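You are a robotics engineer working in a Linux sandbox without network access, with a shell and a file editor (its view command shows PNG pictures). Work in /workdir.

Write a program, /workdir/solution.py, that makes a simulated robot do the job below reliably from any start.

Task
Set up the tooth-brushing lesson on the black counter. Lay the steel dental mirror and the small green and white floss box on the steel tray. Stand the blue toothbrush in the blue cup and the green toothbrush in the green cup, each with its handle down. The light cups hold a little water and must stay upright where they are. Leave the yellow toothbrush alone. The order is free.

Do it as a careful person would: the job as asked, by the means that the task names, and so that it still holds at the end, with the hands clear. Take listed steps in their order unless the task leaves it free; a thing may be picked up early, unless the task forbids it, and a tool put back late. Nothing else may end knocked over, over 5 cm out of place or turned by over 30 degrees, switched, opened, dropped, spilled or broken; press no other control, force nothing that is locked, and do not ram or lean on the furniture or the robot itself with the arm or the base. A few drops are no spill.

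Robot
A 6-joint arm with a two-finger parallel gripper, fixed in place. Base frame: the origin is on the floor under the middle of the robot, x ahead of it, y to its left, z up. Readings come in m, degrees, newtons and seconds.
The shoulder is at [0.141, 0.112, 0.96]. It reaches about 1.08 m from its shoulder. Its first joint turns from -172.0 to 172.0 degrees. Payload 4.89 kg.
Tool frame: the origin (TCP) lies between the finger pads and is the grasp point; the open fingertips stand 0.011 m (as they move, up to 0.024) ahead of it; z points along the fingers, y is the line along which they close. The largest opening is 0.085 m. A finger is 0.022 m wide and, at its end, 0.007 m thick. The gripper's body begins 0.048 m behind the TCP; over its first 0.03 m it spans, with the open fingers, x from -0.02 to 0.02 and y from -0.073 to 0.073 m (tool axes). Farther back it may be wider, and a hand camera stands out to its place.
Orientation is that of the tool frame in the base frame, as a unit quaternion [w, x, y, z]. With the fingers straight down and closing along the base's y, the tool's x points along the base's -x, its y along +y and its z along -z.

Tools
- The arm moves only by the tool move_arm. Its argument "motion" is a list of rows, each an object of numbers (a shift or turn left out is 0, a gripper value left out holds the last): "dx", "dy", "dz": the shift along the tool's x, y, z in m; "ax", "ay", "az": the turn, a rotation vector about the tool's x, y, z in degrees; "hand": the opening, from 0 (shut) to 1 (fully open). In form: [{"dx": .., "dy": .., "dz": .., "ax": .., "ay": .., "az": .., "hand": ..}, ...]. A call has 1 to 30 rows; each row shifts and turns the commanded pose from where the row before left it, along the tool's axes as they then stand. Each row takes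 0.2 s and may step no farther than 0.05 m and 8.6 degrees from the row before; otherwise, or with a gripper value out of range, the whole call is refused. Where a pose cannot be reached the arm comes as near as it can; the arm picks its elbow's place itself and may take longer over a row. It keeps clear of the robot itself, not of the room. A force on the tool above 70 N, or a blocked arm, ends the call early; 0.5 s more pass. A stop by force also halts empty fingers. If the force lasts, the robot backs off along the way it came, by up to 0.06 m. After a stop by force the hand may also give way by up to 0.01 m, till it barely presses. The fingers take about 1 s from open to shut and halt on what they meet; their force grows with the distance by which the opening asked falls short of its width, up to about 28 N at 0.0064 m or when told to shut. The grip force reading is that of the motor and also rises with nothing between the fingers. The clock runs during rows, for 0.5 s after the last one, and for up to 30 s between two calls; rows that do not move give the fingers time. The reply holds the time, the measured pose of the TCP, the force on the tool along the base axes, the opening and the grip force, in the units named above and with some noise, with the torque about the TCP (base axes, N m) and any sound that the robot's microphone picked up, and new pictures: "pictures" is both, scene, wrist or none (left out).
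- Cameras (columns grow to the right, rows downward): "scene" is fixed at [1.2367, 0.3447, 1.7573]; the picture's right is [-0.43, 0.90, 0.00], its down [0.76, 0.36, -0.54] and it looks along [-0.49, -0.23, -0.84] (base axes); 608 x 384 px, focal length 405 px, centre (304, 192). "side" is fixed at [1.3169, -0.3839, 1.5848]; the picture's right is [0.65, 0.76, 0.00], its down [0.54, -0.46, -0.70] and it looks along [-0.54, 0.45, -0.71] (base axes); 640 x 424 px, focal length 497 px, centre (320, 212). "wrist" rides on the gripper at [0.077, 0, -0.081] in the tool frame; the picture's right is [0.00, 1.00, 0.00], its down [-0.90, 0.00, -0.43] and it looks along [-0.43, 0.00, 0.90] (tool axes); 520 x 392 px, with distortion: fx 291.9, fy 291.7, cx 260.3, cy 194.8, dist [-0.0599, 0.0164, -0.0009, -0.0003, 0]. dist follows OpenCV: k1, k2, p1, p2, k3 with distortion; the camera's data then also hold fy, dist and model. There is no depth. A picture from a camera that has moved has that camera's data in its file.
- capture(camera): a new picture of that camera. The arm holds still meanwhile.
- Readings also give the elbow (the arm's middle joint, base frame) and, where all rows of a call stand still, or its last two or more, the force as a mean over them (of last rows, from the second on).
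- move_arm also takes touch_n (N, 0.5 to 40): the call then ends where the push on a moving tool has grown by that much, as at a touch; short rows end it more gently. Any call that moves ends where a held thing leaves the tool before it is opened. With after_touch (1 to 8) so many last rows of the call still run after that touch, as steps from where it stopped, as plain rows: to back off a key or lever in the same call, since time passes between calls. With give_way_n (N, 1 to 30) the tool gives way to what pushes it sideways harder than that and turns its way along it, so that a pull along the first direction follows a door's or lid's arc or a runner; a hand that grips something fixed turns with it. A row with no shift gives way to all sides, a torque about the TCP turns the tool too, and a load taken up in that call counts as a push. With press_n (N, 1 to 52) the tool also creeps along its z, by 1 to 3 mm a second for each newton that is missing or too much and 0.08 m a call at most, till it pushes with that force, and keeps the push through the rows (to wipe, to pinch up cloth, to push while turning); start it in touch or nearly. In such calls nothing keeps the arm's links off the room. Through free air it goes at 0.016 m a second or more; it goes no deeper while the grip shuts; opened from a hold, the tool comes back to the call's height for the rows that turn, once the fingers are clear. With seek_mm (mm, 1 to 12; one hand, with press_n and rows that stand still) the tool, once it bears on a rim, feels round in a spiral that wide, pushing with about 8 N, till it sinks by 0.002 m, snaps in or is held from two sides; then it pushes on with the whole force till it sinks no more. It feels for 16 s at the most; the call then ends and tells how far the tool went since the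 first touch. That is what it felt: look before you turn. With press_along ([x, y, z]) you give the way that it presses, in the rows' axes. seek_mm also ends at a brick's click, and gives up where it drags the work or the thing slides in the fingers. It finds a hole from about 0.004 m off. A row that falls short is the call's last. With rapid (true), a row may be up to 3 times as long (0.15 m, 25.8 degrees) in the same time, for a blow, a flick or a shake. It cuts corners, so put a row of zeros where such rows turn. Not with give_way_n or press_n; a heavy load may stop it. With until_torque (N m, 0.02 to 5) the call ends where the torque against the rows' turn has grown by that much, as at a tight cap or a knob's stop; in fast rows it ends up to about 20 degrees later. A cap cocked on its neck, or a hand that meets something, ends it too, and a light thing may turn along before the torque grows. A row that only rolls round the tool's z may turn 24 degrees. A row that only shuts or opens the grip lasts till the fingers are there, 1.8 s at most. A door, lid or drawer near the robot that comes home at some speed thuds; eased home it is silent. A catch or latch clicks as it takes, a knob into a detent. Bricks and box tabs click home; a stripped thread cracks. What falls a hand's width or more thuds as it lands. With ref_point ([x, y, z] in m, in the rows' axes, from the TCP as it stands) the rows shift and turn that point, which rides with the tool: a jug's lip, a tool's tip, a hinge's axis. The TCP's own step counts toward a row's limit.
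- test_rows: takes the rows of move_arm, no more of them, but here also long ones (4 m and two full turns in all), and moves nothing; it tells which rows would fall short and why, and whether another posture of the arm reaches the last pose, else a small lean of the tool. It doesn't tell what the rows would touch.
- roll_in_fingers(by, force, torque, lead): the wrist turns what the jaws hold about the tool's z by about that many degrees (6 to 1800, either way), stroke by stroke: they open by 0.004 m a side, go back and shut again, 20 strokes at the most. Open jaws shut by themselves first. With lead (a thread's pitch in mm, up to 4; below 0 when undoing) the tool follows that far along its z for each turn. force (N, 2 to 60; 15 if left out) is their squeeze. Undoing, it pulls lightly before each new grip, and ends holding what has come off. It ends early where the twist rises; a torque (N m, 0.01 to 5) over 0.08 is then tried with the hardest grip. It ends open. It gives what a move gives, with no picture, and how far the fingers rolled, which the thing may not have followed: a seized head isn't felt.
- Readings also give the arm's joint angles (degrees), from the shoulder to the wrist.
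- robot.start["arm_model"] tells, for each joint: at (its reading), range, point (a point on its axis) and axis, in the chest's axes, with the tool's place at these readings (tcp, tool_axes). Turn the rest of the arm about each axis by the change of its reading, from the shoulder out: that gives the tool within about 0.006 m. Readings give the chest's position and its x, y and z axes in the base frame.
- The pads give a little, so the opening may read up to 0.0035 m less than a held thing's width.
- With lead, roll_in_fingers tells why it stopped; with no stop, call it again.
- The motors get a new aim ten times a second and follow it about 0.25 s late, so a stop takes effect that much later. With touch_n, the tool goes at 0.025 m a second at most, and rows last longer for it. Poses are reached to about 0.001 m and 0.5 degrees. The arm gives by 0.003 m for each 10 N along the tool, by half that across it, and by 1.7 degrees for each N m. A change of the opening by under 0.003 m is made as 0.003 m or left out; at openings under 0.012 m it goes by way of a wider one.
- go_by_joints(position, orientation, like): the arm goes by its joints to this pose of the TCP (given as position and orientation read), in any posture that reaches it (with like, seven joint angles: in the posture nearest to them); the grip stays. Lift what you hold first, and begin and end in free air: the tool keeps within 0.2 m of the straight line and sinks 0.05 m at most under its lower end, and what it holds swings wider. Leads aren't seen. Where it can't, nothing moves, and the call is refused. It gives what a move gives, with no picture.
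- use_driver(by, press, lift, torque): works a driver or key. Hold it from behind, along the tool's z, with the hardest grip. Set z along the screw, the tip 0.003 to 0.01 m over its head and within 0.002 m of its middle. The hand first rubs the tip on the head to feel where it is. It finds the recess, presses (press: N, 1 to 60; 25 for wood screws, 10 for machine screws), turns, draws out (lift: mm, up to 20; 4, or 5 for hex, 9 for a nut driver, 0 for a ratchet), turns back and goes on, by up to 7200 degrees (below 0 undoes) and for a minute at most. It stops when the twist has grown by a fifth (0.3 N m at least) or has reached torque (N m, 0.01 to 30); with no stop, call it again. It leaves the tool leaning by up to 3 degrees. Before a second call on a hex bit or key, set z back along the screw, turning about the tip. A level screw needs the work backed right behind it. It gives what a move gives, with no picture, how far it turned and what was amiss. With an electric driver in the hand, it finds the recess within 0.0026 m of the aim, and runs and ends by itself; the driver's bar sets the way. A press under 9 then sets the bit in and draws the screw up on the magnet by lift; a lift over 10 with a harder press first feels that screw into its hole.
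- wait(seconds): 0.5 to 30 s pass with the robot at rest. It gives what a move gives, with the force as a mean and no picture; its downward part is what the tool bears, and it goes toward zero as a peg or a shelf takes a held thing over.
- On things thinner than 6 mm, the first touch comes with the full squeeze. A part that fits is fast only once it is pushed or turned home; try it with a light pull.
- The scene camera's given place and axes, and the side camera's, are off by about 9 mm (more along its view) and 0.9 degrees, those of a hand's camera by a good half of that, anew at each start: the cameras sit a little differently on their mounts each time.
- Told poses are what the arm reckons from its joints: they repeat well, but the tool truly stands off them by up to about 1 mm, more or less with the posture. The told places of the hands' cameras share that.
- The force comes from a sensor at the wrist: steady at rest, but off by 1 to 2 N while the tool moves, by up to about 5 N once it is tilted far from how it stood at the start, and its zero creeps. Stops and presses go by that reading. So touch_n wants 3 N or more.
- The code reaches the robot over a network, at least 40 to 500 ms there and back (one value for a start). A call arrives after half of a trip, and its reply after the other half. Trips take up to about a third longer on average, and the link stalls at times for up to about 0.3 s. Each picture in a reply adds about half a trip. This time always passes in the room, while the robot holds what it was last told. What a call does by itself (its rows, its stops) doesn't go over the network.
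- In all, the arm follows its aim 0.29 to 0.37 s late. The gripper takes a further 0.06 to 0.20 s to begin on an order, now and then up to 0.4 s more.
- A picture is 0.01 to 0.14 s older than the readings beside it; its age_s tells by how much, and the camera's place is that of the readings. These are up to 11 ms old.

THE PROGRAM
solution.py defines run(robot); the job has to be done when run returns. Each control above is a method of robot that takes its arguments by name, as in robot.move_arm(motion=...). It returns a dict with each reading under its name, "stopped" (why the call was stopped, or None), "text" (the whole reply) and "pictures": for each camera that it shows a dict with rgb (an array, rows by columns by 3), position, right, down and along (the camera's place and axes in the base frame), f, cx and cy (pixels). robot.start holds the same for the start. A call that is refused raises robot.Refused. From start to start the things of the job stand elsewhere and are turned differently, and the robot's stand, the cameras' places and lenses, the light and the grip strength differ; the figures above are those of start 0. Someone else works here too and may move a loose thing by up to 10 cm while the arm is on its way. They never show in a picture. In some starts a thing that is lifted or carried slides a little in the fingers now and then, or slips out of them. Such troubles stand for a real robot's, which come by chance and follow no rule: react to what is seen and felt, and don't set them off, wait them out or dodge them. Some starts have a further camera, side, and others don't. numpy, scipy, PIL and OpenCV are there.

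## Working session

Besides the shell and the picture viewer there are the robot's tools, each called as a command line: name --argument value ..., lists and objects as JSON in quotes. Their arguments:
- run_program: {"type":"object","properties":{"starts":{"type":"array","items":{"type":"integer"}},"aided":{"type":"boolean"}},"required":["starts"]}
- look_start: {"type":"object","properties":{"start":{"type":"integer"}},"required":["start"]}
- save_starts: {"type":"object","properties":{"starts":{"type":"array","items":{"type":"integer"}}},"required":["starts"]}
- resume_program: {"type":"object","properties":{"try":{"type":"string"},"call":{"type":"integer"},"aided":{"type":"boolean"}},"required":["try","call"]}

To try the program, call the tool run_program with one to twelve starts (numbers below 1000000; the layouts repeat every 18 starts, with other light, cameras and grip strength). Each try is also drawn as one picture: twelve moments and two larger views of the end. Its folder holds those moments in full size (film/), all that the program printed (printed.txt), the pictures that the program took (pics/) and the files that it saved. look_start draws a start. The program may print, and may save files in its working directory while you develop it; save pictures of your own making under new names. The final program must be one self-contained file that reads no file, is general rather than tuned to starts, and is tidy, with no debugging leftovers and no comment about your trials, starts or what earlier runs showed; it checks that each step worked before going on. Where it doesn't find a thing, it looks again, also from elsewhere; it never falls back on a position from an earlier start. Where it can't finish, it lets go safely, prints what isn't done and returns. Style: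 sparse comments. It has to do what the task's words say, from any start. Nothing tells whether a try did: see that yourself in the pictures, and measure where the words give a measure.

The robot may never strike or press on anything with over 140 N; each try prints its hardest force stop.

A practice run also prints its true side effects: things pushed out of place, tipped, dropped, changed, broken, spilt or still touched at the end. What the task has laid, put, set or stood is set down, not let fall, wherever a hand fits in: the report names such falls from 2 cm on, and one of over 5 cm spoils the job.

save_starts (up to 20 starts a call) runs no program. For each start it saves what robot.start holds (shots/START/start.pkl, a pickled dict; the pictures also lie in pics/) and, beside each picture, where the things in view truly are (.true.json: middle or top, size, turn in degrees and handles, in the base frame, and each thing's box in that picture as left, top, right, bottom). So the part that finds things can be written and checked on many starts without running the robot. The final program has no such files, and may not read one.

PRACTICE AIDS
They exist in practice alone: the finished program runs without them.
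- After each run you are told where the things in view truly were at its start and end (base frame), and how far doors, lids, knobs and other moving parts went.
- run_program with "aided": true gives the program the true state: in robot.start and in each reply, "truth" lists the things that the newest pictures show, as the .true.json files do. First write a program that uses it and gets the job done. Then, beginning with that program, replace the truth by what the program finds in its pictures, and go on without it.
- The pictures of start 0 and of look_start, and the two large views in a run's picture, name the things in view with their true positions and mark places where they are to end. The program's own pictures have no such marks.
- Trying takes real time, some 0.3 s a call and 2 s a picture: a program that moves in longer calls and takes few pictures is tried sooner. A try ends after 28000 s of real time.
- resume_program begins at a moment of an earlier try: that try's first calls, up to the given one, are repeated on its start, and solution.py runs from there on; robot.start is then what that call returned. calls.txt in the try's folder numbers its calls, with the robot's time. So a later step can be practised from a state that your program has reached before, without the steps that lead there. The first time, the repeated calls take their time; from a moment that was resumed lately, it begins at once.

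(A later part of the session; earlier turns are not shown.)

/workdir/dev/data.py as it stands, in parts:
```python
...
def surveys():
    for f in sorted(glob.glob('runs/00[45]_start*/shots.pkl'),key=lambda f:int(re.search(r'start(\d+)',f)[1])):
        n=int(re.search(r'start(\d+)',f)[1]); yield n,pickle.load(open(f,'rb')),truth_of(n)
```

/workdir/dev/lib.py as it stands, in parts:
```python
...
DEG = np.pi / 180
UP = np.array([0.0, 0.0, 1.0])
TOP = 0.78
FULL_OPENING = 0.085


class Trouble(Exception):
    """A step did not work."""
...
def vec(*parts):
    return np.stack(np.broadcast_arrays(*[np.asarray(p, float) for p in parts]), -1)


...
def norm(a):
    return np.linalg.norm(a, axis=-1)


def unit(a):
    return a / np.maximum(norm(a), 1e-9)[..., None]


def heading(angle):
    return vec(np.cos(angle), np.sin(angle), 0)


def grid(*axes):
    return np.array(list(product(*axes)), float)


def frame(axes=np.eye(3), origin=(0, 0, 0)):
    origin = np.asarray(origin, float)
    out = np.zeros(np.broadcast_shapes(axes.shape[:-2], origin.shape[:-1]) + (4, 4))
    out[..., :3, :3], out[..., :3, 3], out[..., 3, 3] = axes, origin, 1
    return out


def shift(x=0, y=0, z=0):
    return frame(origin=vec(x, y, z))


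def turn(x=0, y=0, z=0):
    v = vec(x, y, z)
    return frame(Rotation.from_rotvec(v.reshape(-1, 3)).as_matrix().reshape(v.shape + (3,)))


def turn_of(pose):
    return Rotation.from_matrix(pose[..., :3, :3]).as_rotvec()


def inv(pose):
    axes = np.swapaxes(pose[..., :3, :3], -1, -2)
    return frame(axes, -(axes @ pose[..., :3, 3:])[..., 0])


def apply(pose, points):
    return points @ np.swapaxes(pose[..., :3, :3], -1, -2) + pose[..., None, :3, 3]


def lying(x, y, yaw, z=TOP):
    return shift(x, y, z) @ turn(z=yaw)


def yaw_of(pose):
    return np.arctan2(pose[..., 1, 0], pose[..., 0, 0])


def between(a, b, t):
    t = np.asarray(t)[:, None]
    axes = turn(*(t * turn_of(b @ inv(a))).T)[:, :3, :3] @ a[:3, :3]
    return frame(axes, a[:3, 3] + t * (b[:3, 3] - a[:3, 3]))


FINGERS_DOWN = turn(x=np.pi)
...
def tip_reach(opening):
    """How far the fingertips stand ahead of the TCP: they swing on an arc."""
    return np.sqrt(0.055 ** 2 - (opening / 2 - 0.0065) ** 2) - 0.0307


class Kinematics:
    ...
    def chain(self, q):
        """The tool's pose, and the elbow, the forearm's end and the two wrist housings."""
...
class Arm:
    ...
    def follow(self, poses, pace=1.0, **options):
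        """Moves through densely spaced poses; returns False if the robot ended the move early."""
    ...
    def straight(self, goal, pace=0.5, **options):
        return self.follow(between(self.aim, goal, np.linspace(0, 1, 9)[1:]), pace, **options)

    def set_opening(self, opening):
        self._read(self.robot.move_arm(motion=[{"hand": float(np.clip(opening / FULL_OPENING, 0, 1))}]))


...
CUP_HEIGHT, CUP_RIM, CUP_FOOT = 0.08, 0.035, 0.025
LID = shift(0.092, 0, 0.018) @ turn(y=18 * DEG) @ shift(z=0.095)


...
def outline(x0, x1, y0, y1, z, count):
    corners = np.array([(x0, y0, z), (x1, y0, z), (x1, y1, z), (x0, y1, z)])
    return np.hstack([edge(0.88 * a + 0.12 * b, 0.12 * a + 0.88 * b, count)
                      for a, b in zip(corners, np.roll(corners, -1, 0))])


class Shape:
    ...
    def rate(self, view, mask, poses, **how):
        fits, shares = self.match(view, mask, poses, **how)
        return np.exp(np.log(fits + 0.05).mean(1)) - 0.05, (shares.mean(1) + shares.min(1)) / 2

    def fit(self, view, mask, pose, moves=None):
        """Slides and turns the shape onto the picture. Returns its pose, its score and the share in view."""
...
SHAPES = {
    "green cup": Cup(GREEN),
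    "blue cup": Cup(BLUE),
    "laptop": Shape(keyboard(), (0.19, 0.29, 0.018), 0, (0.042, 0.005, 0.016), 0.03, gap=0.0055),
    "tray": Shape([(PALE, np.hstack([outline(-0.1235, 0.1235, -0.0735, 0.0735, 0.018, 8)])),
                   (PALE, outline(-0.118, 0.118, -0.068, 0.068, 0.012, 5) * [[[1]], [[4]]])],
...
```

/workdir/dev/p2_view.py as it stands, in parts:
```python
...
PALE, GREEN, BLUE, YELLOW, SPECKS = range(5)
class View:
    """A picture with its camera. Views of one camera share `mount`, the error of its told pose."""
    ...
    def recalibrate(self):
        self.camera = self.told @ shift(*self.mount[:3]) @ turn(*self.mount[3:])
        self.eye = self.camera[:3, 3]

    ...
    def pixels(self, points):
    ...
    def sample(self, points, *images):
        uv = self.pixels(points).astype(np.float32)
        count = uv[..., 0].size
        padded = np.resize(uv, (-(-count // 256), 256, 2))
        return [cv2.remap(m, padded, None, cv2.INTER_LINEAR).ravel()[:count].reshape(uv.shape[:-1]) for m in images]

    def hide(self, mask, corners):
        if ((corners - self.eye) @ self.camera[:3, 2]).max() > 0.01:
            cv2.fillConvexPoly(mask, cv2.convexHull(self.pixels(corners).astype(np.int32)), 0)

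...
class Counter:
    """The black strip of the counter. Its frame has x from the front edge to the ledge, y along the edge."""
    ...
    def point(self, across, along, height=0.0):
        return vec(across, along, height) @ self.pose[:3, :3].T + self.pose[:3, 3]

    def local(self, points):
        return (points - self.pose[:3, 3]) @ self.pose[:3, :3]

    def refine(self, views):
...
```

View /workdir/v/a.png

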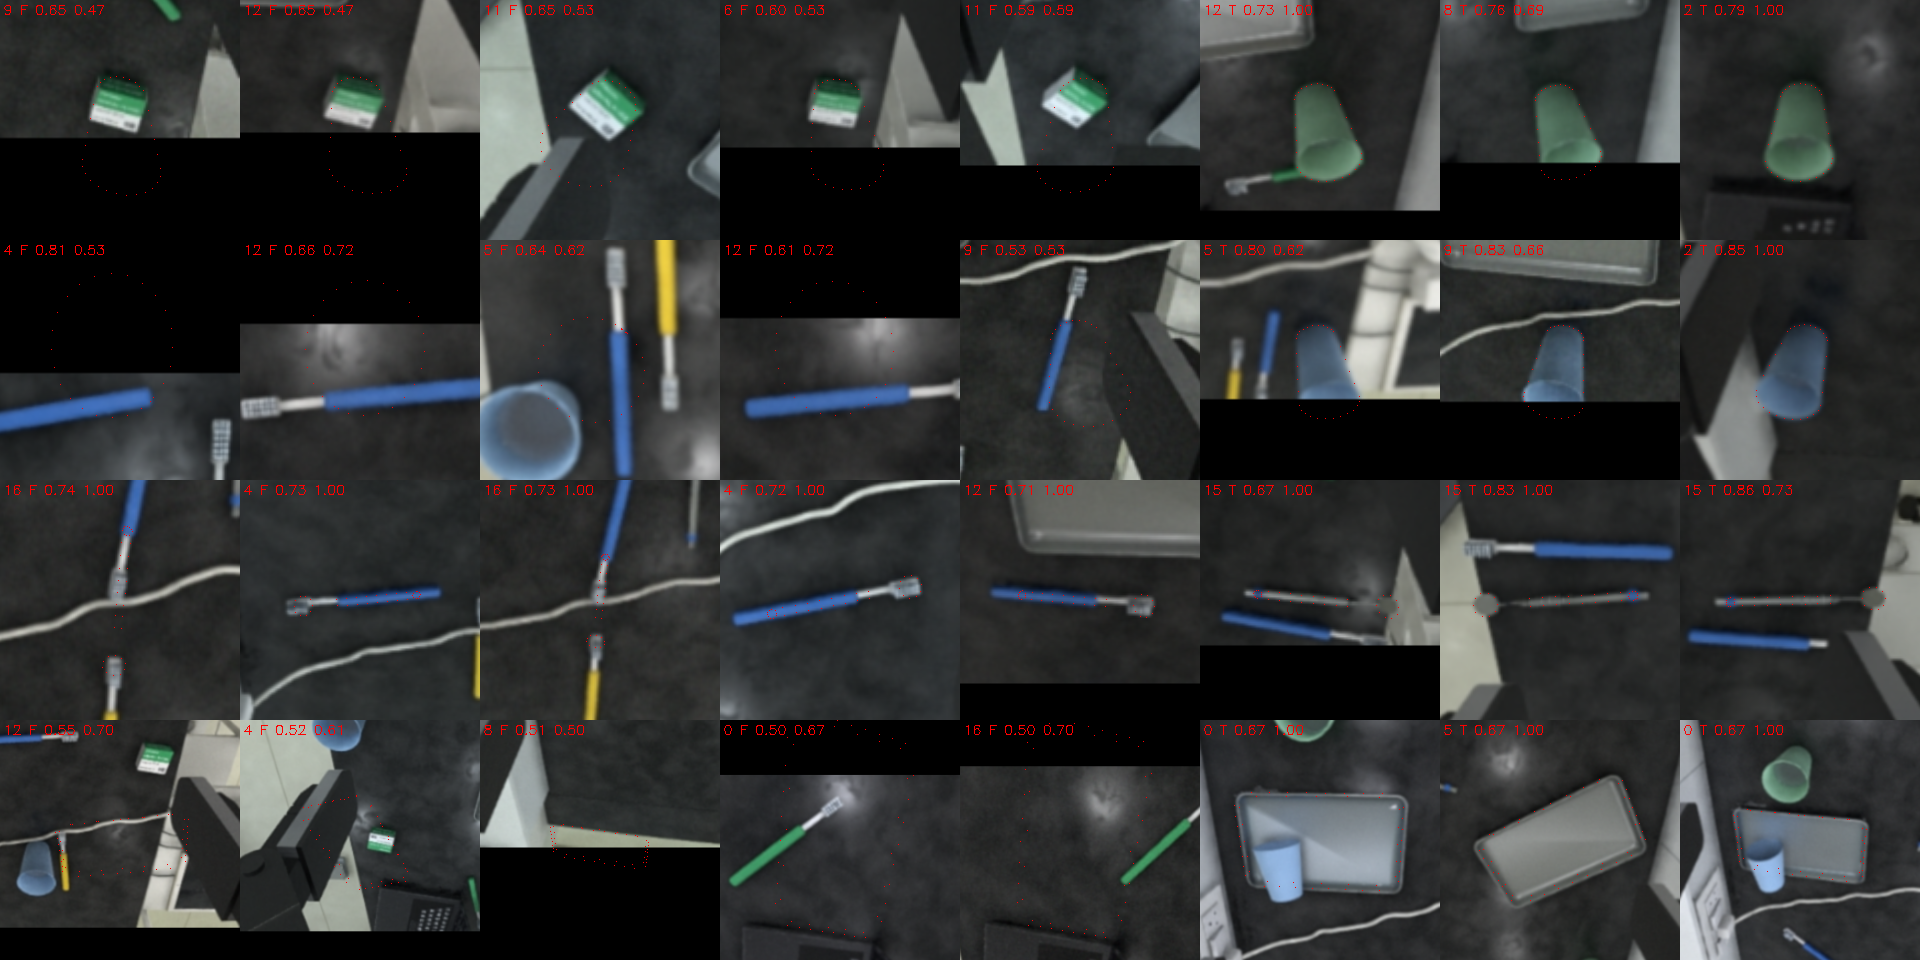

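```bash
cd /workdir; python3 - <<'E'
s=open('dev/p3_shapes.py').read()
s=s.replace("""(PALE, np.hstack([outline(-0.1235, 0.1235, -0.0735, 0.0735, 0.018, 8)])),""","""(PALE, outline(-0.125, 0.125, -0.075, 0.075, 0.018, 8) * [[[1]], [[0.7]]]),""")
open('dev/p3_shapes.py','w').write(s)
E
cat > dev/p4_scene.py <<'E'


# ---------------------------------------------------------------- where the things are

def box_corners(pose, size):
    return apply(pose, grid(*[(-s / 2, s / 2) for s in size]))


def cup_hull(pose, margin):
    out = heading(np.arange(16) * np.pi / 8)
    return apply(pose, np.vstack([out * (CUP_FOOT + margin), out * (CUP_RIM + margin) + CUP_HEIGHT * UP]))


def box_distance(points, pose, size):
    over = np.abs((points - pose[:3, 3]) @ pose[:3, :3]) - np.asarray(size) / 2
    return norm(np.maximum(over, 0)) + np.minimum(over.max(-1), 0)


def solid(name, pose):
    """The box round a thing."""
    size, height = SHAPES[name].size, SHAPES[name].height
    return pose @ shift(z=size[2] / 2 - height), size


def in_cup(azimuth, lean, spin=0.0, foot=-0.018, height=0.005):
    """A brush's pose in its cup's frame, with the end of its handle `foot` from the cup's axis."""
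    return turn(z=azimuth) @ shift(foot, 0, height) @ turn(y=lean - np.pi / 2) @ turn(x=spin) @ shift(x=0.09)


class Scene:
    """What is known of the things on the counter."""
    FOUND = 0.62

    def __init__(self, counter, mount):
        self.counter, self.mount = counter, mount
        self.poses = {}
        self.missed = set()
        self.placed = {}
        self.cord = np.zeros((0, 3))

    def everything(self):
        return {**self.poses, **{name: self.poses[GOALS[name]] @ pose for name, pose in self.placed.items()}}

    def mask(self, view, name):
        """The part of the picture where this thing is neither hidden nor to be taken for another."""
        mask = view.open.copy()
        for other, pose in self.everything().items():
            if other == name or "cup" in name or other in self.missed:
                continue
            if other == "laptop":
                view.hide(mask, box_corners(pose @ LID, LID_SIZE))
            elif "cup" in other and not (name in self.placed and GOALS[name] == other):
                view.hide(mask, cup_hull(pose, 0.003))
            elif (name, other) == ("mirror", "blue brush"):
                view.hide(mask, box_corners(pose, (0.184, 0.016, 0.012)))
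        return mask

    def search(self, views, name):
        found = [SHAPES[name].search(view, self.mask(view, name), self.counter) for view in views]
        found = [f for f in found if f and f[1] > self.FOUND and f[2] > (0.78 if "cup" in name else 0.5)]
        return max(found, key=lambda f: f[1] * f[2])[0] if found else None

    def track(self, view, name, pose, reach):
        shape, mask = SHAPES[name], self.mask(view, name)
        offsets = np.arange(-reach, reach + 1e-4, 0.003)
        poses = pose @ shift(*grid(offsets, offsets).T)
        score, share = shape.rate(view, mask, poses, stride=2)
        return shape.fit(view, mask, poses[np.argmax(score * share)])

    def survey(self, views, names):
        """Finds these things anew, and with them the error in the hand camera's mount."""
        for name in names:
            pose = self.search(views, name)
            if pose is None:
                self.missed.add(name)
            else:
                self.poses[name] = pose
                self.missed.discard(name)
        for reach in (0.018, 0.003):
            self._calibrate(views, reach)
        self.counter.refine(views)
        self._trace_cord(views)

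    def update(self, view, names):
        """Follows these things in a new picture; returns those that it shows."""
        shown = set()
        for name in names:
            if name not in self.missed:
                if SHAPES[name].rate(view, self.mask(view, name), self.poses[name][None])[1][0] < 0.3:
                    continue
                pose, score, share = self.track(view, name, self.poses[name], 0.003)
                if score > self.FOUND:
                    shown.add(name)
                    if share > 0.6:
                        self.poses[name] = pose
                    continue
                if share > 0.6:
                    self.missed.add(name)
            pose = self.search([view], name)
            if pose is not None:
                self.poses[name] = pose
                self.missed.discard(name)
                shown.add(name)
        return shown

    def _calibrate(self, views, reach):
        names, sights = [name for name in self.poses if name not in self.missed], []
        for view, (i, name) in product(views, enumerate(names)):
            pose, score, share = self.track(view, name, self.poses[name], reach)
            if score > self.FOUND and share > 0.85:
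                shape = SHAPES[name]
                marks = shape.anchor + grid((-1, 1), (0,), (0,)) * (len(shape.yaws) > 1) * shape.size[0] / 3
                sights.append((view, i, marks, view.pixels(apply(pose, marks)), 0.4 if name == "tray" else 1))

        def moved(x):
            return [self.poses[name] @ lying(*change, z=0) for name, change in zip(names, x[6:].reshape(-1, 3))]

        def errors(x):
            self.mount[:] = x[:6]
            for view in views:
                view.recalibrate()
            poses = moved(x)
            misses = [weight * (view.pixels(apply(poses[i], marks)) - seen).ravel()
                      for view, i, marks, seen, weight in sights]
            return np.concatenate(misses + [x[:3] / 0.01, x[3:6] / (1.2 * DEG), x[6:] / 0.1])

        x = least_squares(errors, np.append(self.mount, np.zeros(3 * len(names))), loss="soft_l1", f_scale=0.7,
                          x_scale=0.01, max_nfev=25).x
        errors(x)
        self.poses.update(zip(names, moved(x)))

    def _trace_cord(self, views):
        """Thin white things that most views agree on and that no known thing explains."""
        cells = self.counter.point(*np.meshgrid(np.arange(0.004, self.counter.depth - 0.02, 0.003),
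                                                np.arange(-0.8, 0.8, 0.003)), 0.004)
        white, seen = 0, 0
        for view in views:
            specks, clear = view.sample(cells, view.features[SPECKS], self.mask(view, "cord"))
            white, seen = white + clear * (specks > 2.2), seen + clear
        cord = (white > 0.5 * seen) & (white > 1.5)
        for name, pose in self.everything().items():
            cord &= box_distance(cells, *solid(name, pose)) > 0.004
        self.cord = cells[cord]

    def distance(self, points, skip=()):
        """From each point to the nearest obstacle but the counter's top. Tall ones count as a little larger."""
        here, depth = self.counter.pose, self.counter.depth
        tall = [box_distance(points, here @ shift(depth + 0.49, 0, 0), (1, 4, 0.28)),
                box_distance(points, here @ shift(-0.58, 0, 0), (1, 4, 0.16))]
        low = [np.full(points.shape[:-1], 1.0)]
        for name, pose in self.everything().items():
            if name in skip:
                continue
            if "cup" in name:
                p = points - pose[:3, 3]
                radius = CUP_FOOT + (CUP_RIM - CUP_FOOT) * np.clip(p[..., 2] / CUP_HEIGHT, 0, 1)
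                over = vec(norm(p[..., :2]) - radius, p[..., 2] - CUP_HEIGHT)
                tall.append(norm(np.maximum(over, 0)) + np.minimum(over.max(-1), 0))
            elif name == "laptop":
                tall += [box_distance(points, *solid(name, pose)), box_distance(points, pose @ LID, LID_SIZE)]
            elif name == "tray":
                p = (points - pose[:3, 3]) @ pose[:3, :3]
                beyond = (np.abs(p[..., :2]) - (0.119, 0.069)).max(-1)
                low.append(np.hypot(np.maximum(np.abs(beyond) - 0.006, 0), np.maximum(p[..., 2] - 0.018, 0)))
            else:
                (tall if "brush" in name and name in self.placed else low).append(box_distance(points, *solid(name, pose)))
        if len(self.cord):
            near = points[..., 2] < TOP + 0.06
            low[0][near] = np.minimum(cKDTree(self.cord).query(points[near], distance_upper_bound=0.06)[0] - 0.002, 1)
            plug = self.counter.local(self.cord)
            plug = np.median(plug[plug[:, 0] > plug[:, 0].max() - 0.03, 1])
            tall.append(box_distance(points, here @ shift(depth, plug, 0), (0.1, 0.07, 0.17)))
        return np.minimum(np.min(tall, 0) - 0.003, np.min(low, 0))
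E
python3 - <<'E'
s=open('/workdir/dev/p3_shapes.py').read()
s=s.replace("LID = shift(0.092, 0, 0.018) @ turn(y=18 * DEG) @ shift(z=0.095)\n","LID, LID_SIZE = shift(0.092, 0, 0.018) @ turn(y=18 * DEG) @ shift(z=0.095), (0.014, 0.294, 0.194)\n")
open('/workdir/dev/p3_shapes.py','w').write(s)
s=open('/workdir/dev/p1_core.py').read()
s=s.replace("FULL_OPENING = 0.085\n",'FULL_OPENING = 0.085\nGOALS = {"mirror": "tray", "floss box": "tray", "green brush": "green cup", "blue brush": "blue cup"}\n')
open('/workdir/dev/p1_core.py','w').write(s)
E
cat > dev/p5_plan.py <<'E'


# ---------------------------------------------------------------- planning

def hand_balls(opening):
    """Balls (x, y, z, radius) that cover the hand; the first twelve are the fingertips."""
    tip, gap = tip_reach(opening), opening / 2
    ends = [(x, gap + 0.004, tip - 0.004, 0.004) for x in (-0.008, -0.003, 0.003, 0.008)]
    ends += [(x, gap + 0.006, tip - 0.013, 0.0065) for x in (-0.005, 0.005)]
    side = [(x, gap + 0.007, tip - 0.025, 0.008) for x in (-0.005, 0.005)]
    side += [(0, gap + 0.014, tip - 0.044, 0.016), (0, 0.022, -0.058, 0.022), (0, 0.035, -0.08, 0.022)]
    side += np.linspace((0, gap + 0.025, tip - 0.043, 0.01), (0, 0.062, -0.074, 0.012), 4).tolist()
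    rest = [(0, 0, z, 0.042) for z in (-0.11, -0.14, -0.17, -0.2)]
    rest += [(-0.044, 0, -0.092, 0.019), (-0.044, 0, -0.112, 0.019), (0.083, 0, -0.095, 0.023), (0.055, 0, -0.117, 0.01)]
    mirrored = np.array((1, -1, 1, 1))
    return np.vstack([ends, ends * mirrored, side, side * mirrored, rest])


def thing_balls(name):
    if name == "floss box":
        return grid((-0.016, 0, 0.016), (-0.015, 0, 0.015), (0,), (0.009,))
    if name == "mirror":
        return np.vstack([grid(np.linspace(-0.077, 0.05, 12), (0,), (0,), (0.004,)), (0.069, 0, 0.007, 0.011)])
    return grid(np.linspace(-0.085, 0.084, 14), (0,), (0,), (0.006,))


def free_opening(name):
    return 0.072 if name == "floss box" else 0.03


def width_of(name):
    return {"floss box": 0.047, "mirror": 0.007}.get(name, 0.012)


def tilt_of(tools):
    return np.arccos(np.clip(-tools[..., 2, 2], -1, 1))


def above(poses, height):
    return shift(z=height) @ poses


class Planner:
    """Rates candidate poses of the tool by reach and by room."""
    LEAN, FOOT = 22 * DEG, -0.0098

    def __init__(self, kin, scene):
        self.kin, self.scene = kin, scene

    def clearance(self, q, opening, load=None, skip=(), landing=False):
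        """The least gap between the robot, with its load (name, pose in the tool), and anything else."""
        tools, joints = self.kin.chain(q)
        balls = hand_balls(opening)
        touching = np.arange(len(balls)) < 12
        if load:
            extra = thing_balls(load[0])
            balls = np.vstack([balls, np.column_stack([apply(load[1], extra[:, :3]), extra[:, 3]])])
            touching = np.append(touching, np.ones(len(extra), bool))
        blend = np.array([(1, 0, 0, 0), (0.6, 0.4, 0, 0), (0.4, 0.6, 0, 0), (0.2, 0.8, 0, 0), (0, 1, 0, 0),
                          (0, 0.5, 0.5, 0), (0, 0, 1, 0), (0, 0, 0, 1)])
        points = np.concatenate([apply(tools, balls[:, :3]), blend @ joints], -2)
        radii = np.append(balls[:, 3], (0.075, 0.05, 0.05, 0.05, 0.065, 0.05, 0.063, 0.063))
        to_top = points[..., 2] - TOP + np.append(touching & landing, np.zeros(len(blend)))
        return (np.minimum(self.scene.distance(points, skip), to_top) - radii).min(-1)

    def cost(self, tools, opening, **how):
        q = self.kin.joints(tools)
        room = self.kin.room(q)
        cost = np.full(len(tools), np.inf)
        fine = np.flatnonzero(room > 0)
        if len(fine):
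            gap = self.clearance(q[fine], opening, **how)
            cost[fine] = np.where(gap > 0, 4 * np.exp(-np.abs(gap) / 0.006) + np.exp(-room[fine] / (6 * DEG)), np.inf)
        return cost

    def _worst(self, base, legs):
        """Adds to the base cost that of the worst leg; a leg is poses, an opening and further options."""
        worst = np.where(np.isfinite(base), 0.0, np.inf)
        for tools, opening, how in legs:
            left = np.flatnonzero(np.isfinite(worst))
            if len(left):
                worst[left] = np.maximum(worst[left], self.cost(tools[left], opening, **how))
        return base + worst

    def grasps(self, name, anywhere=False):
        """Grasps as poses of the tool in the thing's frame, with their costs, the best first."""
        shape, opening = SHAPES[name], free_opening(name)
        if name == "floss box":
            spots, best, turns = (0,), 0, (0, 90, 180, 270)
        elif name == "mirror":
            spots, best, turns = np.arange(-0.05, 0.021, 0.01), 0, (0, 180)
        elif anywhere:
            spots, best, turns = np.arange(-0.078, 0.021, 0.014), 0, (0, 180)
        else:
            spots, best, turns = (0.013, 0.02), 0.02, (0, 180)
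        x, yaw, pitch, roll = grid(spots, turns, (-32, -24, -16, -8, 0, 8, 16, 24, 32), (-14, -7, 0, 7, 14)).T
        grips = shift(x) @ turn(z=yaw * DEG) @ turn(y=pitch * DEG) @ turn(x=roll * DEG) @ FINGERS_DOWN
        gap = 0.003 + tip_reach(0.045) - tip_reach(opening) if name == "floss box" else 0.0012
        corner = 0.011 * np.abs(grips[:, 2, 0]) + (opening / 2 + 0.007) * np.abs(grips[:, 2, 1])
        grips = grips @ shift(z=(shape.height - gap - corner) / -grips[:, 2, 2] - tip_reach(opening))
        cost = np.abs(x - best) * 25 + (pitch / 24) ** 2 + (roll / 6) ** 2
        tools, how = self.scene.poses[name] @ grips, dict(skip=(name,), landing=True)
        cost = self._worst(cost, [(tools @ shift(z=-back), opening, how) for back in (0, 0.03, 0.07)]
                           + [(above(tools, 0.03), width_of(name), how)])
        order = np.argsort(cost)[:np.isfinite(cost).sum()]
        return grips[order], cost[order]

    def into_cup(self, name, held):
        """The best pose of the tool for letting go of the brush in its cup, and its cost."""
        cup = GOALS[name]
        azimuth, spin = (grid(np.arange(0, 360, 15), (0, -30, 30, -60, 60)) * DEG).T
        brushes = self.scene.poses[cup] @ in_cup(azimuth, self.LEAN, spin, self.FOOT, 0.0065)
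        tools = brushes @ inv(held)
        resting = apply(self.scene.poses[cup] @ in_cup(azimuth, 33 * DEG), thing_balls(name)[-5:, :3])
        gap = self.scene.distance(resting, (cup, name)).min(-1) - 0.008
        cost = np.where(gap > 0, np.exp(-np.abs(gap) / 0.02), np.inf) + (spin / (60 * DEG)) ** 2
        cost = cost + (tilt_of(tools) / (60 * DEG)) ** 2
        legs = [(tools, width_of(name), dict(skip=(name,)))]
        legs += [(tools @ shift(z=-back), free_opening(name), dict(skip=(name,))) for back in (0, 0.025, 0.05)]
        legs += [(frame(origin=brushes[:, :3, 0] * out) @ tools, width_of(name), dict(skip=(name, cup), load=(name, held)))
                 for out in (0.05, 0.11)]
        cost = self._worst(cost, legs)
        return tools[np.argmin(cost)], cost.min()

    def _lay(self, name, held, poses, cost, skip):
        """Rates laying the thing at these poses, if need be a little tilted to reach farther."""
        out = unit((poses[:, :3, 3] - self.kin.base) * (1, 1, 0))
        tilts = np.repeat(np.array((0, 4, 8)) * DEG, len(poses))
        poses, out, cost = np.tile(poses, (3, 1, 1)), np.tile(out, (3, 1)), np.tile(cost, 3)
        poses[:, :3, :3] = turn(*(np.cross(out, UP) * tilts[:, None]).T)[:, :3, :3] @ poses[:, :3, :3]
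        sag = np.abs(poses[:, 2, :2]) @ SHAPES[name].size[:2] / 2
        tools = above(poses, sag) @ inv(held)
        how = dict(skip=skip, landing=True, load=(name, held))
        legs = [(tools, free_opening(name) - 0.008, how), (above(tools, 0.03), free_opening(name) - 0.008, how),
                (above(tools, 0.07), width_of(name), how)]
        cost = self._worst(cost + tilts / (5 * DEG) + sag * 150, legs)
        return tools[np.argmin(cost)], cost.min()

    def onto_tray(self, name, held):
        if name == "mirror":
            x, y, yaw = grid((-0.015, 0, 0.015), (-0.028, 0.028), (0, 180)).T
        else:
            x, y, yaw = grid(np.arange(-0.07, 0.071, 0.035), (-0.025, 0.025), np.arange(0, 360, 45)).T
        poses = self.scene.poses["tray"] @ lying(x, y, yaw * DEG, 0.0015 + SHAPES[name].height)
        cost = np.abs(x) * 4 + (yaw % 90 > 0) * 0.3
        return self._lay(name, held, poses, cost, (name,))

    def onto_counter(self, name, held, near):
        """A free place within easy reach."""
        along = np.clip(self.scene.counter.local(near)[1], -0.25, 0.25)
        across, along, yaw = grid((0.12, 0.18, 0.24, 0.3), along + np.arange(-0.3, 0.31, 0.06), np.arange(0, 360, 45)).T
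        spots = self.scene.counter.point(across, along, SHAPES[name].height)
        poses = frame(origin=spots) @ turn(z=yaw * DEG)
        gap = self.scene.distance(apply(poses, thing_balls(name)[:, :3]), (name,)).min(-1)
        cost = 2 * norm(spots - near) + 6 * np.exp(-np.maximum(gap, 0) / 0.025) + 5 * np.maximum(norm(spots[:, :2]) - 0.8, 0)
        if "tray" in self.scene.poses:
            cost[box_distance(spots, *solid("tray", self.scene.poses["tray"])) < 0] = np.inf
        order = np.argsort(cost)[:40]
        return self._lay(name, held, poses[order], cost[order], (name,))

    def to_goal(self, name, held):
        return (self.into_cup if "brush" in name else self.onto_tray)(name, held)

    def pick(self, name):
        """The grasp that is best together with the delivery; None if no grasp allows one."""
        best, least = None, np.inf
        for grip, cost in list(zip(*self.grasps(name)))[:30]:
            if cost + 0.3 > least:
                break
            cost += self.to_goal(name, inv(grip))[1]
            if cost < least:
                best, least = grip, cost
        return best, least

    def viewpoint(self, start, target, axes, aims, opening, load=None, extra=0.0):
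        """The nearest free pose with one of these orientations that has the target at one of these tool points."""
        tools = (frame(axes, target)[:, None] @ frame(origin=-np.array(aims))).reshape(-1, 4, 4)
        q = self.kin.joints(tools)
        cost = np.repeat(np.broadcast_to(extra, len(axes)), len(aims)) + np.tile(np.arange(len(aims)), len(axes)) * 0.2
        cost = cost + 0.3 * norm(q - self.kin.joints(start))
        gap = self.clearance(q, opening, load, (load[0],) if load else ())
        cost[(self.kin.room(q) < 3 * DEG) | (gap < 0.025)] = np.inf
        if not np.isfinite(cost.min()):
            raise Trouble("there is no free place to look from")
        return tools[np.argmin(cost)]

    def route(self, start, goal, opening, load=None):
        """A way by the joints, raised at the shoulder no more than it takes to stay clear."""
        q0, q1 = self.kin.joints(start), self.kin.joints(goal)
        t = np.linspace(0, 1, 61)[:, None]
        bump = np.sin(np.clip(np.minimum(t, 1 - t) / 0.25, 0, 1) * np.pi / 2)
        lifts = grid(*[(0, 4, 9, 16, 25, 36)] * 2)
        best, least = None, -np.inf
        for first, last in lifts[np.argsort(lifts.sum(1), kind="stable")]:
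            wait = 0.17 * (np.array((first, last)) > 0)
            s = np.clip((t - wait[0]) / (1 - wait.sum()), 0, 1)
            s = s * s * (3 - 2 * s)
            q = q0 + (q1 - q0) * s - np.array((0, 1, 0, 1, 0, 0)) * bump * (first + (last - first) * s) * DEG
            tools = self.kin.chain(q)[0]
            gap = self.clearance(q, opening, load, (load[0],) if load else ())
            away = [gap[i] - 0.003 + 0.2 * norm(tools[:, :3, 3] - tools[i, :3, 3]) for i in (0, -1)]
            spare = (gap - np.minimum(np.minimum(*away), 0.022)).min()
            if self.kin.room(q).min() < min(self.kin.room(q0), 0) - 1e-6:
                continue
            if spare > least:
                best, least = tools, spare
            if spare >= 0:
                break
        if least < -0.012:
            raise Trouble("there is no free way")
        return best[1:]
E
cat dev/p1_core.py dev/p2_view.py dev/p3_shapes.py dev/p4_scene.py dev/p5_plan.py > dev/lib.py; cat > dev/t_plan.py <<'E'
import sys,time,os; sys.path[:0]=['dev','.']
from lib import *; from data import *
C=pickle.load(open('dev/cache2.pkl','rb')) if os.path.exists('dev/cache2.pkl') else {}
for n,d,tr in surveys():
    if n not in C:
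        m=np.zeros(6); V=[View(s['pic'],m,s['tool'],s['opening']) for s in d['shots']]
        S=Scene(Counter(V),m); S.survey(V,list(SHAPES)); C[n]=S
    S=C[n]; K=Kinematics(d['start']); P=Planner(K,S)
    print(n,'cord',len(S.cord),'missed',S.missed,'err',[float(round(norm(S.poses[k][:2,3]-tr[k][:2])*1e3,1)) for k in tr if k in S.poses and 'yel' not in k])
    for k in GOALS:
        if GOALS[k] not in S.poses: continue
        t=time.time(); g,c=P.pick(k)
        if g is None: print('   ',k,'NONE; anywhere:',P.grasps(k,True)[1][:2]); continue
        T,c2=P.to_goal(k,inv(g)); G=S.poses[k]@g
        print('    %-11s cost %.1f+%.1f x %.0f z-axis %s cam %+d q6 %4.0f | goal tilt %.0f q %s t %.1f'%(k,c-c2,c2,1e3*(g@shift(z=.022))[0,3],np.round(np.arcsin(g[:2,2])/DEG),round(g[0,0]),K.joints(G)[5]/DEG,tilt_of(T)/DEG,np.round(K.joints(T)/DEG),time.time()-t))
pickle.dump(C,open('dev/cache2.pkl','wb'))
E
time python3 dev/t_plan.py
```

```text
0 cord 431 missed {'blue cup'} err [1.8, 0.9, 1.3, 1.4, 0.4, 1.3]
    mirror      cost 0.2+0.6 x 0 z-axis [ 0. -0.] cam +1 q6  -86 | goal tilt 0 q [ -0.  65.  38. 103.  90.  -0.] t 0.2
    floss box   cost 0.1+0.5 x 0 z-axis [ 0. -0.] cam +1 q6 -107 | goal tilt 0 q [ -0.  66.  37. 103.  90.  90.] t 0.2
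    green brush cost 0.3+1.3 x 20 z-axis [-8.  0.] cam -1 q6  -64 | goal tilt 60 q [ -5.  55.  77. 190. 112.  13.] t 0.3
2 cord 384 missed set() err [1.2, 1.3, 0.4, 0.9, 0.8, 0.3, 0.6]
    mirror      cost 0.2+0.6 x 0 z-axis [0. 0.] cam -1 q6   -0 | goal tilt 0 q [-50.  58.  52. 110.  90.  -5.] t 0.1
    floss box   cost 0.1+0.4 x 0 z-axis [ 0. -0.] cam +0 q6  -83 | goal tilt 0 q [-50.  58.  52. 110.  90. -95.] t 0.1
    green brush cost 0.3+1.7 x 20 z-axis [0. 0.] cam -1 q6    3 | goal tilt 68 q [-67.  54.  86. 197. 137.  26.] t 0.1
    blue brush  cost 0.4+3.1 x 20 z-axis [-8.  0.] cam -1 q6  -49 | goal tilt 72 q [-28.  82.  29. 181.  68. -28.] t 0.2
4 cord 291 missed set() err [2.9, 1.3, 1.3, 0.5, 1.0, 1.2, 0.9]
    mirror      cost 0.3+0.6 x -0 z-axis [ 8. -0.] cam +1 q6    6 | goal tilt 8 q [-17.  50.  68. 117.  82.  85.] t 0.1
    floss box   cost 0.1+0.4 x 0 z-axis [ 0. -0.] cam +0 q6 -112 | goal tilt 0 q [-14.  51.  66. 117.  90.  -3.] t 0.1
    green brush NONE; anywhere: [2.56639474 2.78305452]
    blue brush  cost 0.3+1.3 x 20 z-axis [-8.  0.] cam -1 q6    2 | goal tilt 60 q [  9.  35.  88.  76. 133. 148.] t 0.2
5 cord 394 missed set() err [0.8, 0.7, 1.2, 0.5, 1.2, 0.5, 1.6]
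    mirror      cost 0.2+0.6 x 0 z-axis [ 0. -0.] cam +1 q6   16 | goal tilt 0 q [ -4.  54.  60. 114.  90. -34.] t 0.2
    floss box   cost 0.1+0.4 x 0 z-axis [ 0. -0.] cam +0 q6 -116 | goal tilt 0 q [ -5.  55.  59. 114.  90.  56.] t 0.2
    green brush cost 0.3+1.5 x 20 z-axis [-8. -0.] cam +1 q6   16 | goal tilt 60 q [ -12.   74.   33.  146.  140. -136.] t 0.3
    blue brush  cost 2.0+1.3 x 20 z-axis [-8.  0.] cam -1 q6  -58 | goal tilt 60 q [ 15.  39. 115. 204.  52. -27.] t 0.4
6 cord 327 missed set() err [0.9, 1.3, 0.9, 1.6, 2.1, 0.8, 1.5]
    mirror      cost 0.2+0.6 x 0 z-axis [ 0. -0.] cam +1 q6   -3 | goal tilt 0 q [  1.  50.  68. 118.  90.   1.] t 0.1
    floss box   cost 0.1+0.4 x 0 z-axis [ 0. -0.] cam +0 q6  -95 | goal tilt 0 q [  1.  50.  68. 118.  90. -89.] t 0.1
    green brush cost 0.6+1.0 x 20 z-axis [-16.  -0.] cam +1 q6   25 | goal tilt 52 q [-34.  52.  54.  71.  49.  42.] t 0.4
    blue brush  cost 0.9+3.0 x 13 z-axis [8. 0.] cam -1 q6   39 | goal tilt 76 q [   0.   68.   35.   39.   33. -157.] t 0.2
8 cord 365 missed set() err [0.6, 1.3, 1.9, 1.9, 1.8, 1.5, 1.0]
    mirror      cost 0.6+0.7 x -1 z-axis [16.  0.] cam -1 q6  -10 | goal tilt 16 q [-13.  74.  23. 100. 106.  75.] t 0.2
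    floss box   cost 0.2+0.5 x -1 z-axis [-8. -0.] cam +1 q6  -83 | goal tilt 8 q [-18.  68.  35. 110.  87. -19.] t 0.1
    green brush cost 0.3+1.4 x 20 z-axis [-8.  0.] cam -1 q6  -67 | goal tilt 60 q [-29.  72.  42. 173. 104.   8.] t 0.3
    blue brush  cost 0.6+1.0 x 20 z-axis [-16.   0.] cam -1 q6   25 | goal tilt 52 q [ -7.  58.  62. 158.  51. -39.] t 0.3
9 cord 353 missed set() err [1.5, 0.8, 0.6, 0.7, 1.2, 0.6, 0.9]
    mirror      cost 0.2+0.6 x 0 z-axis [0. 0.] cam -1 q6   53 | goal tilt 0 q [  3.  68.  33. 101.  90.   3.] t 0.2
    floss box   cost 0.1+0.4 x 0 z-axis [ 0. -0.] cam +0 q6  -94 | goal tilt 0 q [  3.  68.  33. 101.  90.  93.] t 0.2
    green brush cost 0.3+1.3 x 20 z-axis [-8.  0.] cam -1 q6   21 | goal tilt 60 q [-22.  50.  89. 199.  97.   4.] t 0.3
    blue brush  cost 0.3+1.3 x 20 z-axis [-8.  0.] cam -1 q6  112 | goal tilt 60 q [ 11.  62.  63. 180.  61. -19.] t 0.3
11 cord 395 missed set() err [1.4, 2.8, 1.7, 1.7, 1.2, 1.5, 1.3]
    mirror      cost 0.2+0.6 x 0 z-axis [ 0. -0.] cam +1 q6  -11 | goal tilt 0 q [-18.  49.  71. 119.  90.  23.] t 0.1
    floss box   cost 0.1+0.4 x 0 z-axis [ 0. -0.] cam +0 q6  128 | goal tilt 0 q [-18.  49.  70. 119.  90. -67.] t 0.2
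    green brush cost 0.6+1.7 x 20 z-axis [-16.  -0.] cam +1 q6   12 | goal tilt 55 q [ -19.   76.   27.  146.  130. -132.] t 0.2
    blue brush  cost 0.6+1.1 x 20 z-axis [-16.  -0.] cam +1 q6  -33 | goal tilt 52 q [-13.  61.  46. 110.  38.  93.] t 0.3
12 cord 310 missed set() err [0.8, 0.5, 0.6, 0.8, 1.3, 0.4, 0.6]
    mirror      cost 0.2+0.6 x 0 z-axis [0. 0.] cam -1 q6  -25 | goal tilt 0 q [-20.  43.  82. 125.  90. -28.] t 0.2
    floss box   cost 0.1+0.4 x 0 z-axis [ 0. -0.] cam +0 q6  -90 | goal tilt 0 q [-20.  43.  82. 125.  90.  62.] t 0.1
    green brush cost 0.7+1.3 x 20 z-axis [-8.  0.] cam -1 q6  129 | goal tilt 60 q [-20.  63.  61. 176. 124.  23.] t 0.1
    blue brush  cost 0.6+1.0 x 20 z-axis [-16.  -0.] cam +1 q6  -15 | goal tilt 52 q [  21.   48.   82.  170.  128. -143.] t 0.3
15 cord 385 missed set() err [1.8, 0.3, 0.9, 1.1, 2.3, 0.9, 1.4]
    mirror      cost 0.3+0.6 x 0 z-axis [ 0. -0.] cam +1 q6  -14 | goal tilt 0 q [-19.  61.  47. 108.  90. -11.] t 0.1
    floss box   cost 0.1+0.4 x 0 z-axis [ 0. -0.] cam +0 q6  -16 | goal tilt 0 q [ -18.   61.   47.  108.   90. -100.] t 0.1
    green brush cost 0.6+1.0 x 20 z-axis [-16.   0.] cam -1 q6  -45 | goal tilt 52 q [-17.  64.  49. 147. 132.  45.] t 0.3
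    blue brush  cost 0.6+1.3 x 20 z-axis [-8. -0.] cam +1 q6   -3 | goal tilt 60 q [  5.  55.  74. 175.  45. 144.] t 0.2
16 cord 381 missed set() err [0.6, 1.6, 0.6, 1.4, 1.8, 1.3, 0.7]
    mirror      cost 0.2+0.6 x 0 z-axis [ 0. -0.] cam +1 q6  -97 | goal tilt 0 q [-15.  51.  66. 117.  90. -71.] t 0.2
    floss box   cost 0.1+0.4 x 0 z-axis [ 0. -0.] cam +0 q6   17 | goal tilt 0 q [-15.  51.  66. 117.  90.  19.] t 0.1
    green brush cost 0.3+1.3 x 20 z-axis [-8. -0.] cam +1 q6  110 | goal tilt 60 q [-36.  50.  60.  52.  69.  13.] t 0.5
    blue brush  cost 0.6+1.1 x 20 z-axis [-16.   0.] cam -1 q6  -71 | goal tilt 52 q [ -11.   55.   53.   95.   39. -108.] t 0.4
real	1m7.068s
user	1m6.612s
sys	0m2.647s
```

```bash
cd /workdir; cat > dev/p6_job.py <<'E'


# ---------------------------------------------------------------- the job

def moved_by(a, b, lever=0.08):
    change = inv(a) @ b
    return norm(change[:3, 3]) + lever * norm(turn_of(change))


class Job:
    def __init__(self, robot):
        self.robot, self.arm = robot, Arm(robot)
        mount = np.zeros(6)
        views = [View(picture, mount, self.arm.pose, self.arm.opening) if camera == "wrist" else View(picture, np.zeros(6))
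                 for camera, picture in robot.start["pictures"].items()]
        self.scene = Scene(Counter(views), mount)
        self.plan = Planner(self.arm.kin, self.scene)
        self.load = None

    # ---- moving and looking

    def travel(self, goal):
        way = self.plan.route(self.arm.aim, goal, self.arm.opening, self.load)
        if not self.arm.follow(way, 0.8 if self.load else 1.0, **{}):
            self.arm.straight(above(self.arm.aim, 0.03))
            raise Trouble("the arm was held up on its way")

    def snap(self):
        picture = self.robot.capture(camera="wrist")["pictures"]["wrist"]
        return View(picture, self.scene.mount, self.arm.pose, self.arm.opening)

    def observe(self):
        view = self.snap()
        if self.load:
            self.check_load(view)
        names = [name for name in SHAPES if name not in self.scene.placed and not (self.load and name == self.load[0])]
        return view, self.scene.update(view, names)

    def hover(self, target, yaws, aims):
        """Points the hand at the target from above, leaning outward where reach or room ask for it."""
        yaw, tilt = grid(yaws, np.arange(0, 49, 6) * DEG).T
        axis = np.cross(unit((target - self.arm.kin.base) * (1, 1, 0)), UP)
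        axes = (turn(*(axis * tilt[:, None]).T) @ turn(z=yaw) @ FINGERS_DOWN)[:, :3, :3]
        extra = tilt / (12 * DEG) + 1.5 * (yaw != yaws[0])
        self.travel(self.plan.viewpoint(self.arm.aim, target, axes, aims, self.arm.opening, self.load, extra))

    def survey(self, names, offset=0.0):
        counter, views = self.scene.counter, []
        if self.arm.opening < 0.08:
            self.arm.set_opening(FULL_OPENING)
        for side, along in product((1, -1), (0.5, 0.2, -0.1, -0.4)):
            yaws = counter.angle + side * np.array((90, 70, 110)) * DEG
            self.hover(counter.point(0.25, side * (along + offset)), yaws, [(0, 0, 0.4), (0, 0, 0.45)])
            views.append(self.snap())
        self.scene.survey(views, names)

    def locate(self, name, yaw=None):
        """Looks at a thing from close by; if it is not there, from other sides and then everywhere."""
        yaw = yaw_of(self.arm.aim) if yaw is None else yaw
        for spin, distance in ((0, 0.22), (90, 0.36), (-90, 0.36)):
            if name in self.scene.poses:
                yaws = yaw + (spin + np.array((0, 40, -40, 180))) * DEG
                sides = (0.09, -0.09) if self.load else (0,)
                self.hover(self.scene.poses[name][:3, 3], yaws, grid((0,), sides, (distance, distance + 0.06)))
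                if name in self.observe()[1]:
                    return
        if not self.load:
            self.survey([name], 0.08)
            if name not in self.scene.missed:
                return
        raise Trouble(f"the {name} is not to be seen")

    # ---- taking

    def take(self, name, choose):
        """Grasps the thing as `choose` says, after a last look from just above it."""
        arm, scene = self.arm, self.scene
        for _ in range(4):
            grip = choose()
            self.locate(name, None if grip is None else yaw_of(scene.poses[name] @ grip))
            grip = choose()
            if grip is None:
                return False
            expected = scene.poses[name]
            arm.set_opening(free_opening(name))
            self.travel(expected @ grip @ shift(z=-0.07))
            if name in self.observe()[1] and moved_by(expected, scene.poses[name]) < 0.008:
                break
        else:
            raise Trouble(f"the {name} does not stay where it was seen")
        tool = scene.poses[name] @ grip
        fine = arm.straight(tool @ shift(z=-0.025))
        fine = fine and arm.straight(above(tool, 0.003), 0.2, touch_n=4)
        if fine and name != "floss box" and not arm.straight(above(tool, -0.005), 0.05, touch_n=4):
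            tool = above(arm.pose, 0.0012)
        if not fine:
            arm.straight(tool @ shift(z=-0.07))
            raise Trouble(f"the fingers met something on the way to the {name}")
        arm.straight(tool)
        arm.set_opening(0)
        if abs(arm.opening - width_of(name) + 0.001) > 0.0045:
            arm.set_opening(free_opening(name))
            arm.straight(tool @ shift(z=-0.07))
            raise Trouble(f"the fingers did not close on the {name}")
        held = inv(arm.pose) @ scene.poses[name]
        held[1, 3] = 0
        self.load, self.grip_width = (name, held), arm.opening
        self.bias = None
        self.check_load(self.snap())
        arm.straight(above(arm.aim, 0.03), 0.3)
        return True

    def check_load(self, view):
        name, held = self.load
        if self.arm.opening < self.grip_width * 0.35:
            self.load = None
            self.scene.missed.add(name)
            raise Trouble(f"the {name} slipped out of the fingers")
        view.hide(view.open, box_corners(*solid(name, view.tool @ held)))

    # ---- delivering

    def let_go(self, opening, retreat):
        self.arm.set_opening(opening)
        name, held = self.load
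        pose, self.load = self.arm.pose @ held, None
        self.arm.straight(retreat, 0.3)
        return name, pose

    def lay(self, choose, base=None):
        """Lays the load down where `choose` says; `base` is the thing that it is laid on."""
        arm, scene, name = self.arm, self.scene, self.load[0]
        for _ in range(4):
            tool, cost = choose()
            if base:
                self.locate(base, yaw_of(tool))
                tool, cost = choose()
            if not np.isfinite(cost):
                raise Trouble(f"there is no room for the {name}")
            expected, held = scene.poses.get(base), self.load[1]
            self.travel(above(tool, 0.07))
            shown = self.observe()[1]
            if moved_by(held, self.load[1]) < 0.004 and (
                    not base or base in shown and moved_by(expected, scene.poses[base]) < 0.008):
                break
        else:
            raise Trouble(f"the {base} does not stay where it was seen")
        arm.straight(above(tool, 0.025))
        arm.straight(above(tool, -0.006), 0.1, touch_n=3.5)
        if arm.pose[2, 3] - tool[2, 3] > 0.009:
            arm.straight(above(tool, 0.07))
            raise Trouble(f"the {name} met something on its way down")
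        if name == "floss box":
            arm.straight(above(arm.aim, 0.0005))
        return self.let_go(free_opening(name) - 0.008, above(arm.aim, 0.07))[1]

    def stand(self, name):
        arm, scene, cup = self.arm, self.scene, GOALS[name]
        for _ in range(4):
            tool, cost = self.plan.into_cup(*self.load)
            expected = scene.poses[cup]
            axes = between(tool, turn(z=yaw_of(tool)) @ FINGERS_DOWN, np.linspace(0, 0.8, 5))[:, :3, :3]
            aims = [(x, y, z) for z in (0.2, 0.25, 0.3) for x in (0, -0.04, 0.04) for y in (0.55 * z, -0.55 * z)]
            self.travel(self.plan.viewpoint(arm.aim, expected[:3, 3] + 0.04 * UP, axes, aims, arm.opening, self.load,
                                            np.linspace(0, 2, 5)))
            if cup not in self.observe()[1]:
                self.locate(cup)
            elif moved_by(expected, scene.poses[cup], 0) < 0.01:
                break
        else:
            raise Trouble(f"the {cup} does not stay where it was seen")
        tool, cost = self.plan.into_cup(*self.load)
        if not np.isfinite(cost):
            raise Trouble(f"there is no room to reach into the {cup}")
        along = (tool @ self.load[1])[:3, 0]
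        self.travel(frame(origin=0.11 * along) @ tool)
        self.observe()
        arm.straight(frame(origin=0.02 * along) @ tool, 0.4)
        arm.straight(tool, 0.1, touch_n=3.5)
        self.observe()
        pose = self.let_go(free_opening(name), arm.aim @ shift(z=-0.05))[1]
        return scene.poses[cup] @ in_cup(yaw_of(inv(scene.poses[cup]) @ pose), 31 * DEG)

    def deliver(self, name):
        scene, goal = self.scene, GOALS[name]
        if goal in scene.missed:
            self.locate(goal)
        if not self.take(name, lambda: self.plan.pick(name)[0]):
            def any_grip():
                grips = self.plan.grasps(name, anywhere=True)[0]
                return grips[0] if len(grips) else None
            if not self.take(name, any_grip):
                raise Trouble(f"there is no room to grasp the {name}")
            near = scene.poses[name][:3, 3]
            pose = self.lay(lambda: self.plan.onto_counter(*self.load, near))
            scene.poses[name] = lying(*pose[:2, 3], yaw_of(pose), TOP + SHAPES[name].height)
            return
        pose = self.stand(name) if "brush" in name else self.lay(lambda: self.plan.onto_tray(*self.load), goal)
        scene.placed[name] = inv(scene.poses[goal]) @ pose
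        del scene.poses[name]
        self.locate(goal)

    def work(self):
        self.survey(list(SHAPES))
        for name in GOALS:
            for _ in range(3):
                if name in self.scene.placed:
                    break
                try:
                    self.deliver(name)
                except Trouble as trouble:
                    print(trouble)
                    if self.load:
                        return


def run(robot):
    Job(robot).work()
E
cat > dev/dbg.py <<'E'


# ======== development wrapper (not part of the final program)
import pickle, traceback, time
_LOG=[]; _run=run; _state={'tag':'','truth':None,'t':0}
def _say(*a):
    _state.setdefault('lines',[]).append('%5.1f '%_state['t']+' '.join(str(x) for x in a))
def _wrap(cls,name,show=None):
    f=getattr(cls,name)
    def g(self,*a,**k):
        old=_state['tag']
        if cls is Job: _state['tag']=old+'/'+name+''.join(':'+x for x in a if isinstance(x,str))
        try:
            r=f(self,*a,**k)
            if show: show(self,a,k,r)
            return r
        except Trouble as e:
            if not hasattr(e,'said'): _say('TROUBLE',_state['tag'],e); e.said=1
            raise
        finally: _state['tag']=old
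    setattr(cls,name,g)
class _Spy:
    def __init__(s,r): s.r=r; s.start=r.start; s.n=0
    def __getattr__(s,name):
        f=getattr(s.r,name)
        if name=='Refused': return f
        def g(**k):
            r=f(**k); s.n+=1
            if 'time_s' in r: _state['t']=r['time_s']
            if name=='capture':
                j=_state['job']
                _LOG.append(dict(pic=r['pictures'][k['camera']],tool=j.arm.pose,opening=j.arm.opening,truth=r.get('truth'),tag=_state['tag'],t=_state['t'],load=j.load,poses=dict(j.scene.poses),placed=dict(j.scene.placed),mount=j.scene.mount.copy(),call=s.n))
            elif r.get('stopped') or len(k.get('motion',[0,0]))==1 or 'sound' in r['text'] or 'heard' in r['text']:
                _say('  call',s.n,_state['tag'],'z',r['position'][2],'open',r['opening'],r['finger_force'],'F',r['ft_force'],(r['stopped'] or '')[:60],{a:b for a,b in r.items() if 'sound' in a or 'heard' in a} or '')
            return r
        return g
for _n in ('survey','locate','take','lay','stand','deliver','let_go','verify','recover','put_aside','right_cup'):
    if hasattr(Job,_n): _wrap(Job,_n)
_wrap(Scene,'update',lambda s,a,k,r:_say('pic',len(_LOG)-1,_state['tag'],'shown',sorted(r),'missed',s.missed or ''))
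_init=Job.__init__
def _i(self,robot): _state['job']=self; _init(self,robot)
Job.__init__=_i
def run(robot):
    try: _run(_Spy(robot))
    except Exception: print(traceback.format_exc()[-900:])
    j=_state['job']
    open('log.txt','w').write('\n'.join(_state.get('lines',[]))+'\n')
    c=j.scene.counter
    pickle.dump(dict(start=robot.start,shots=_LOG,counter=(c.angle,c.front,c.depth),cord=j.scene.cord),open('shots.pkl','wb'))
E
cat > build.sh <<'E'
cd /workdir; cat dev/p[1-6]_*.py > dev/lib.py
if [ "$1" = final ]; then cp dev/lib.py solution.py; else cat dev/lib.py dev/dbg.py $1 > solution.py; fi
python3 -c "import solution"
E
sh build.sh
```

```text
(no output)
```

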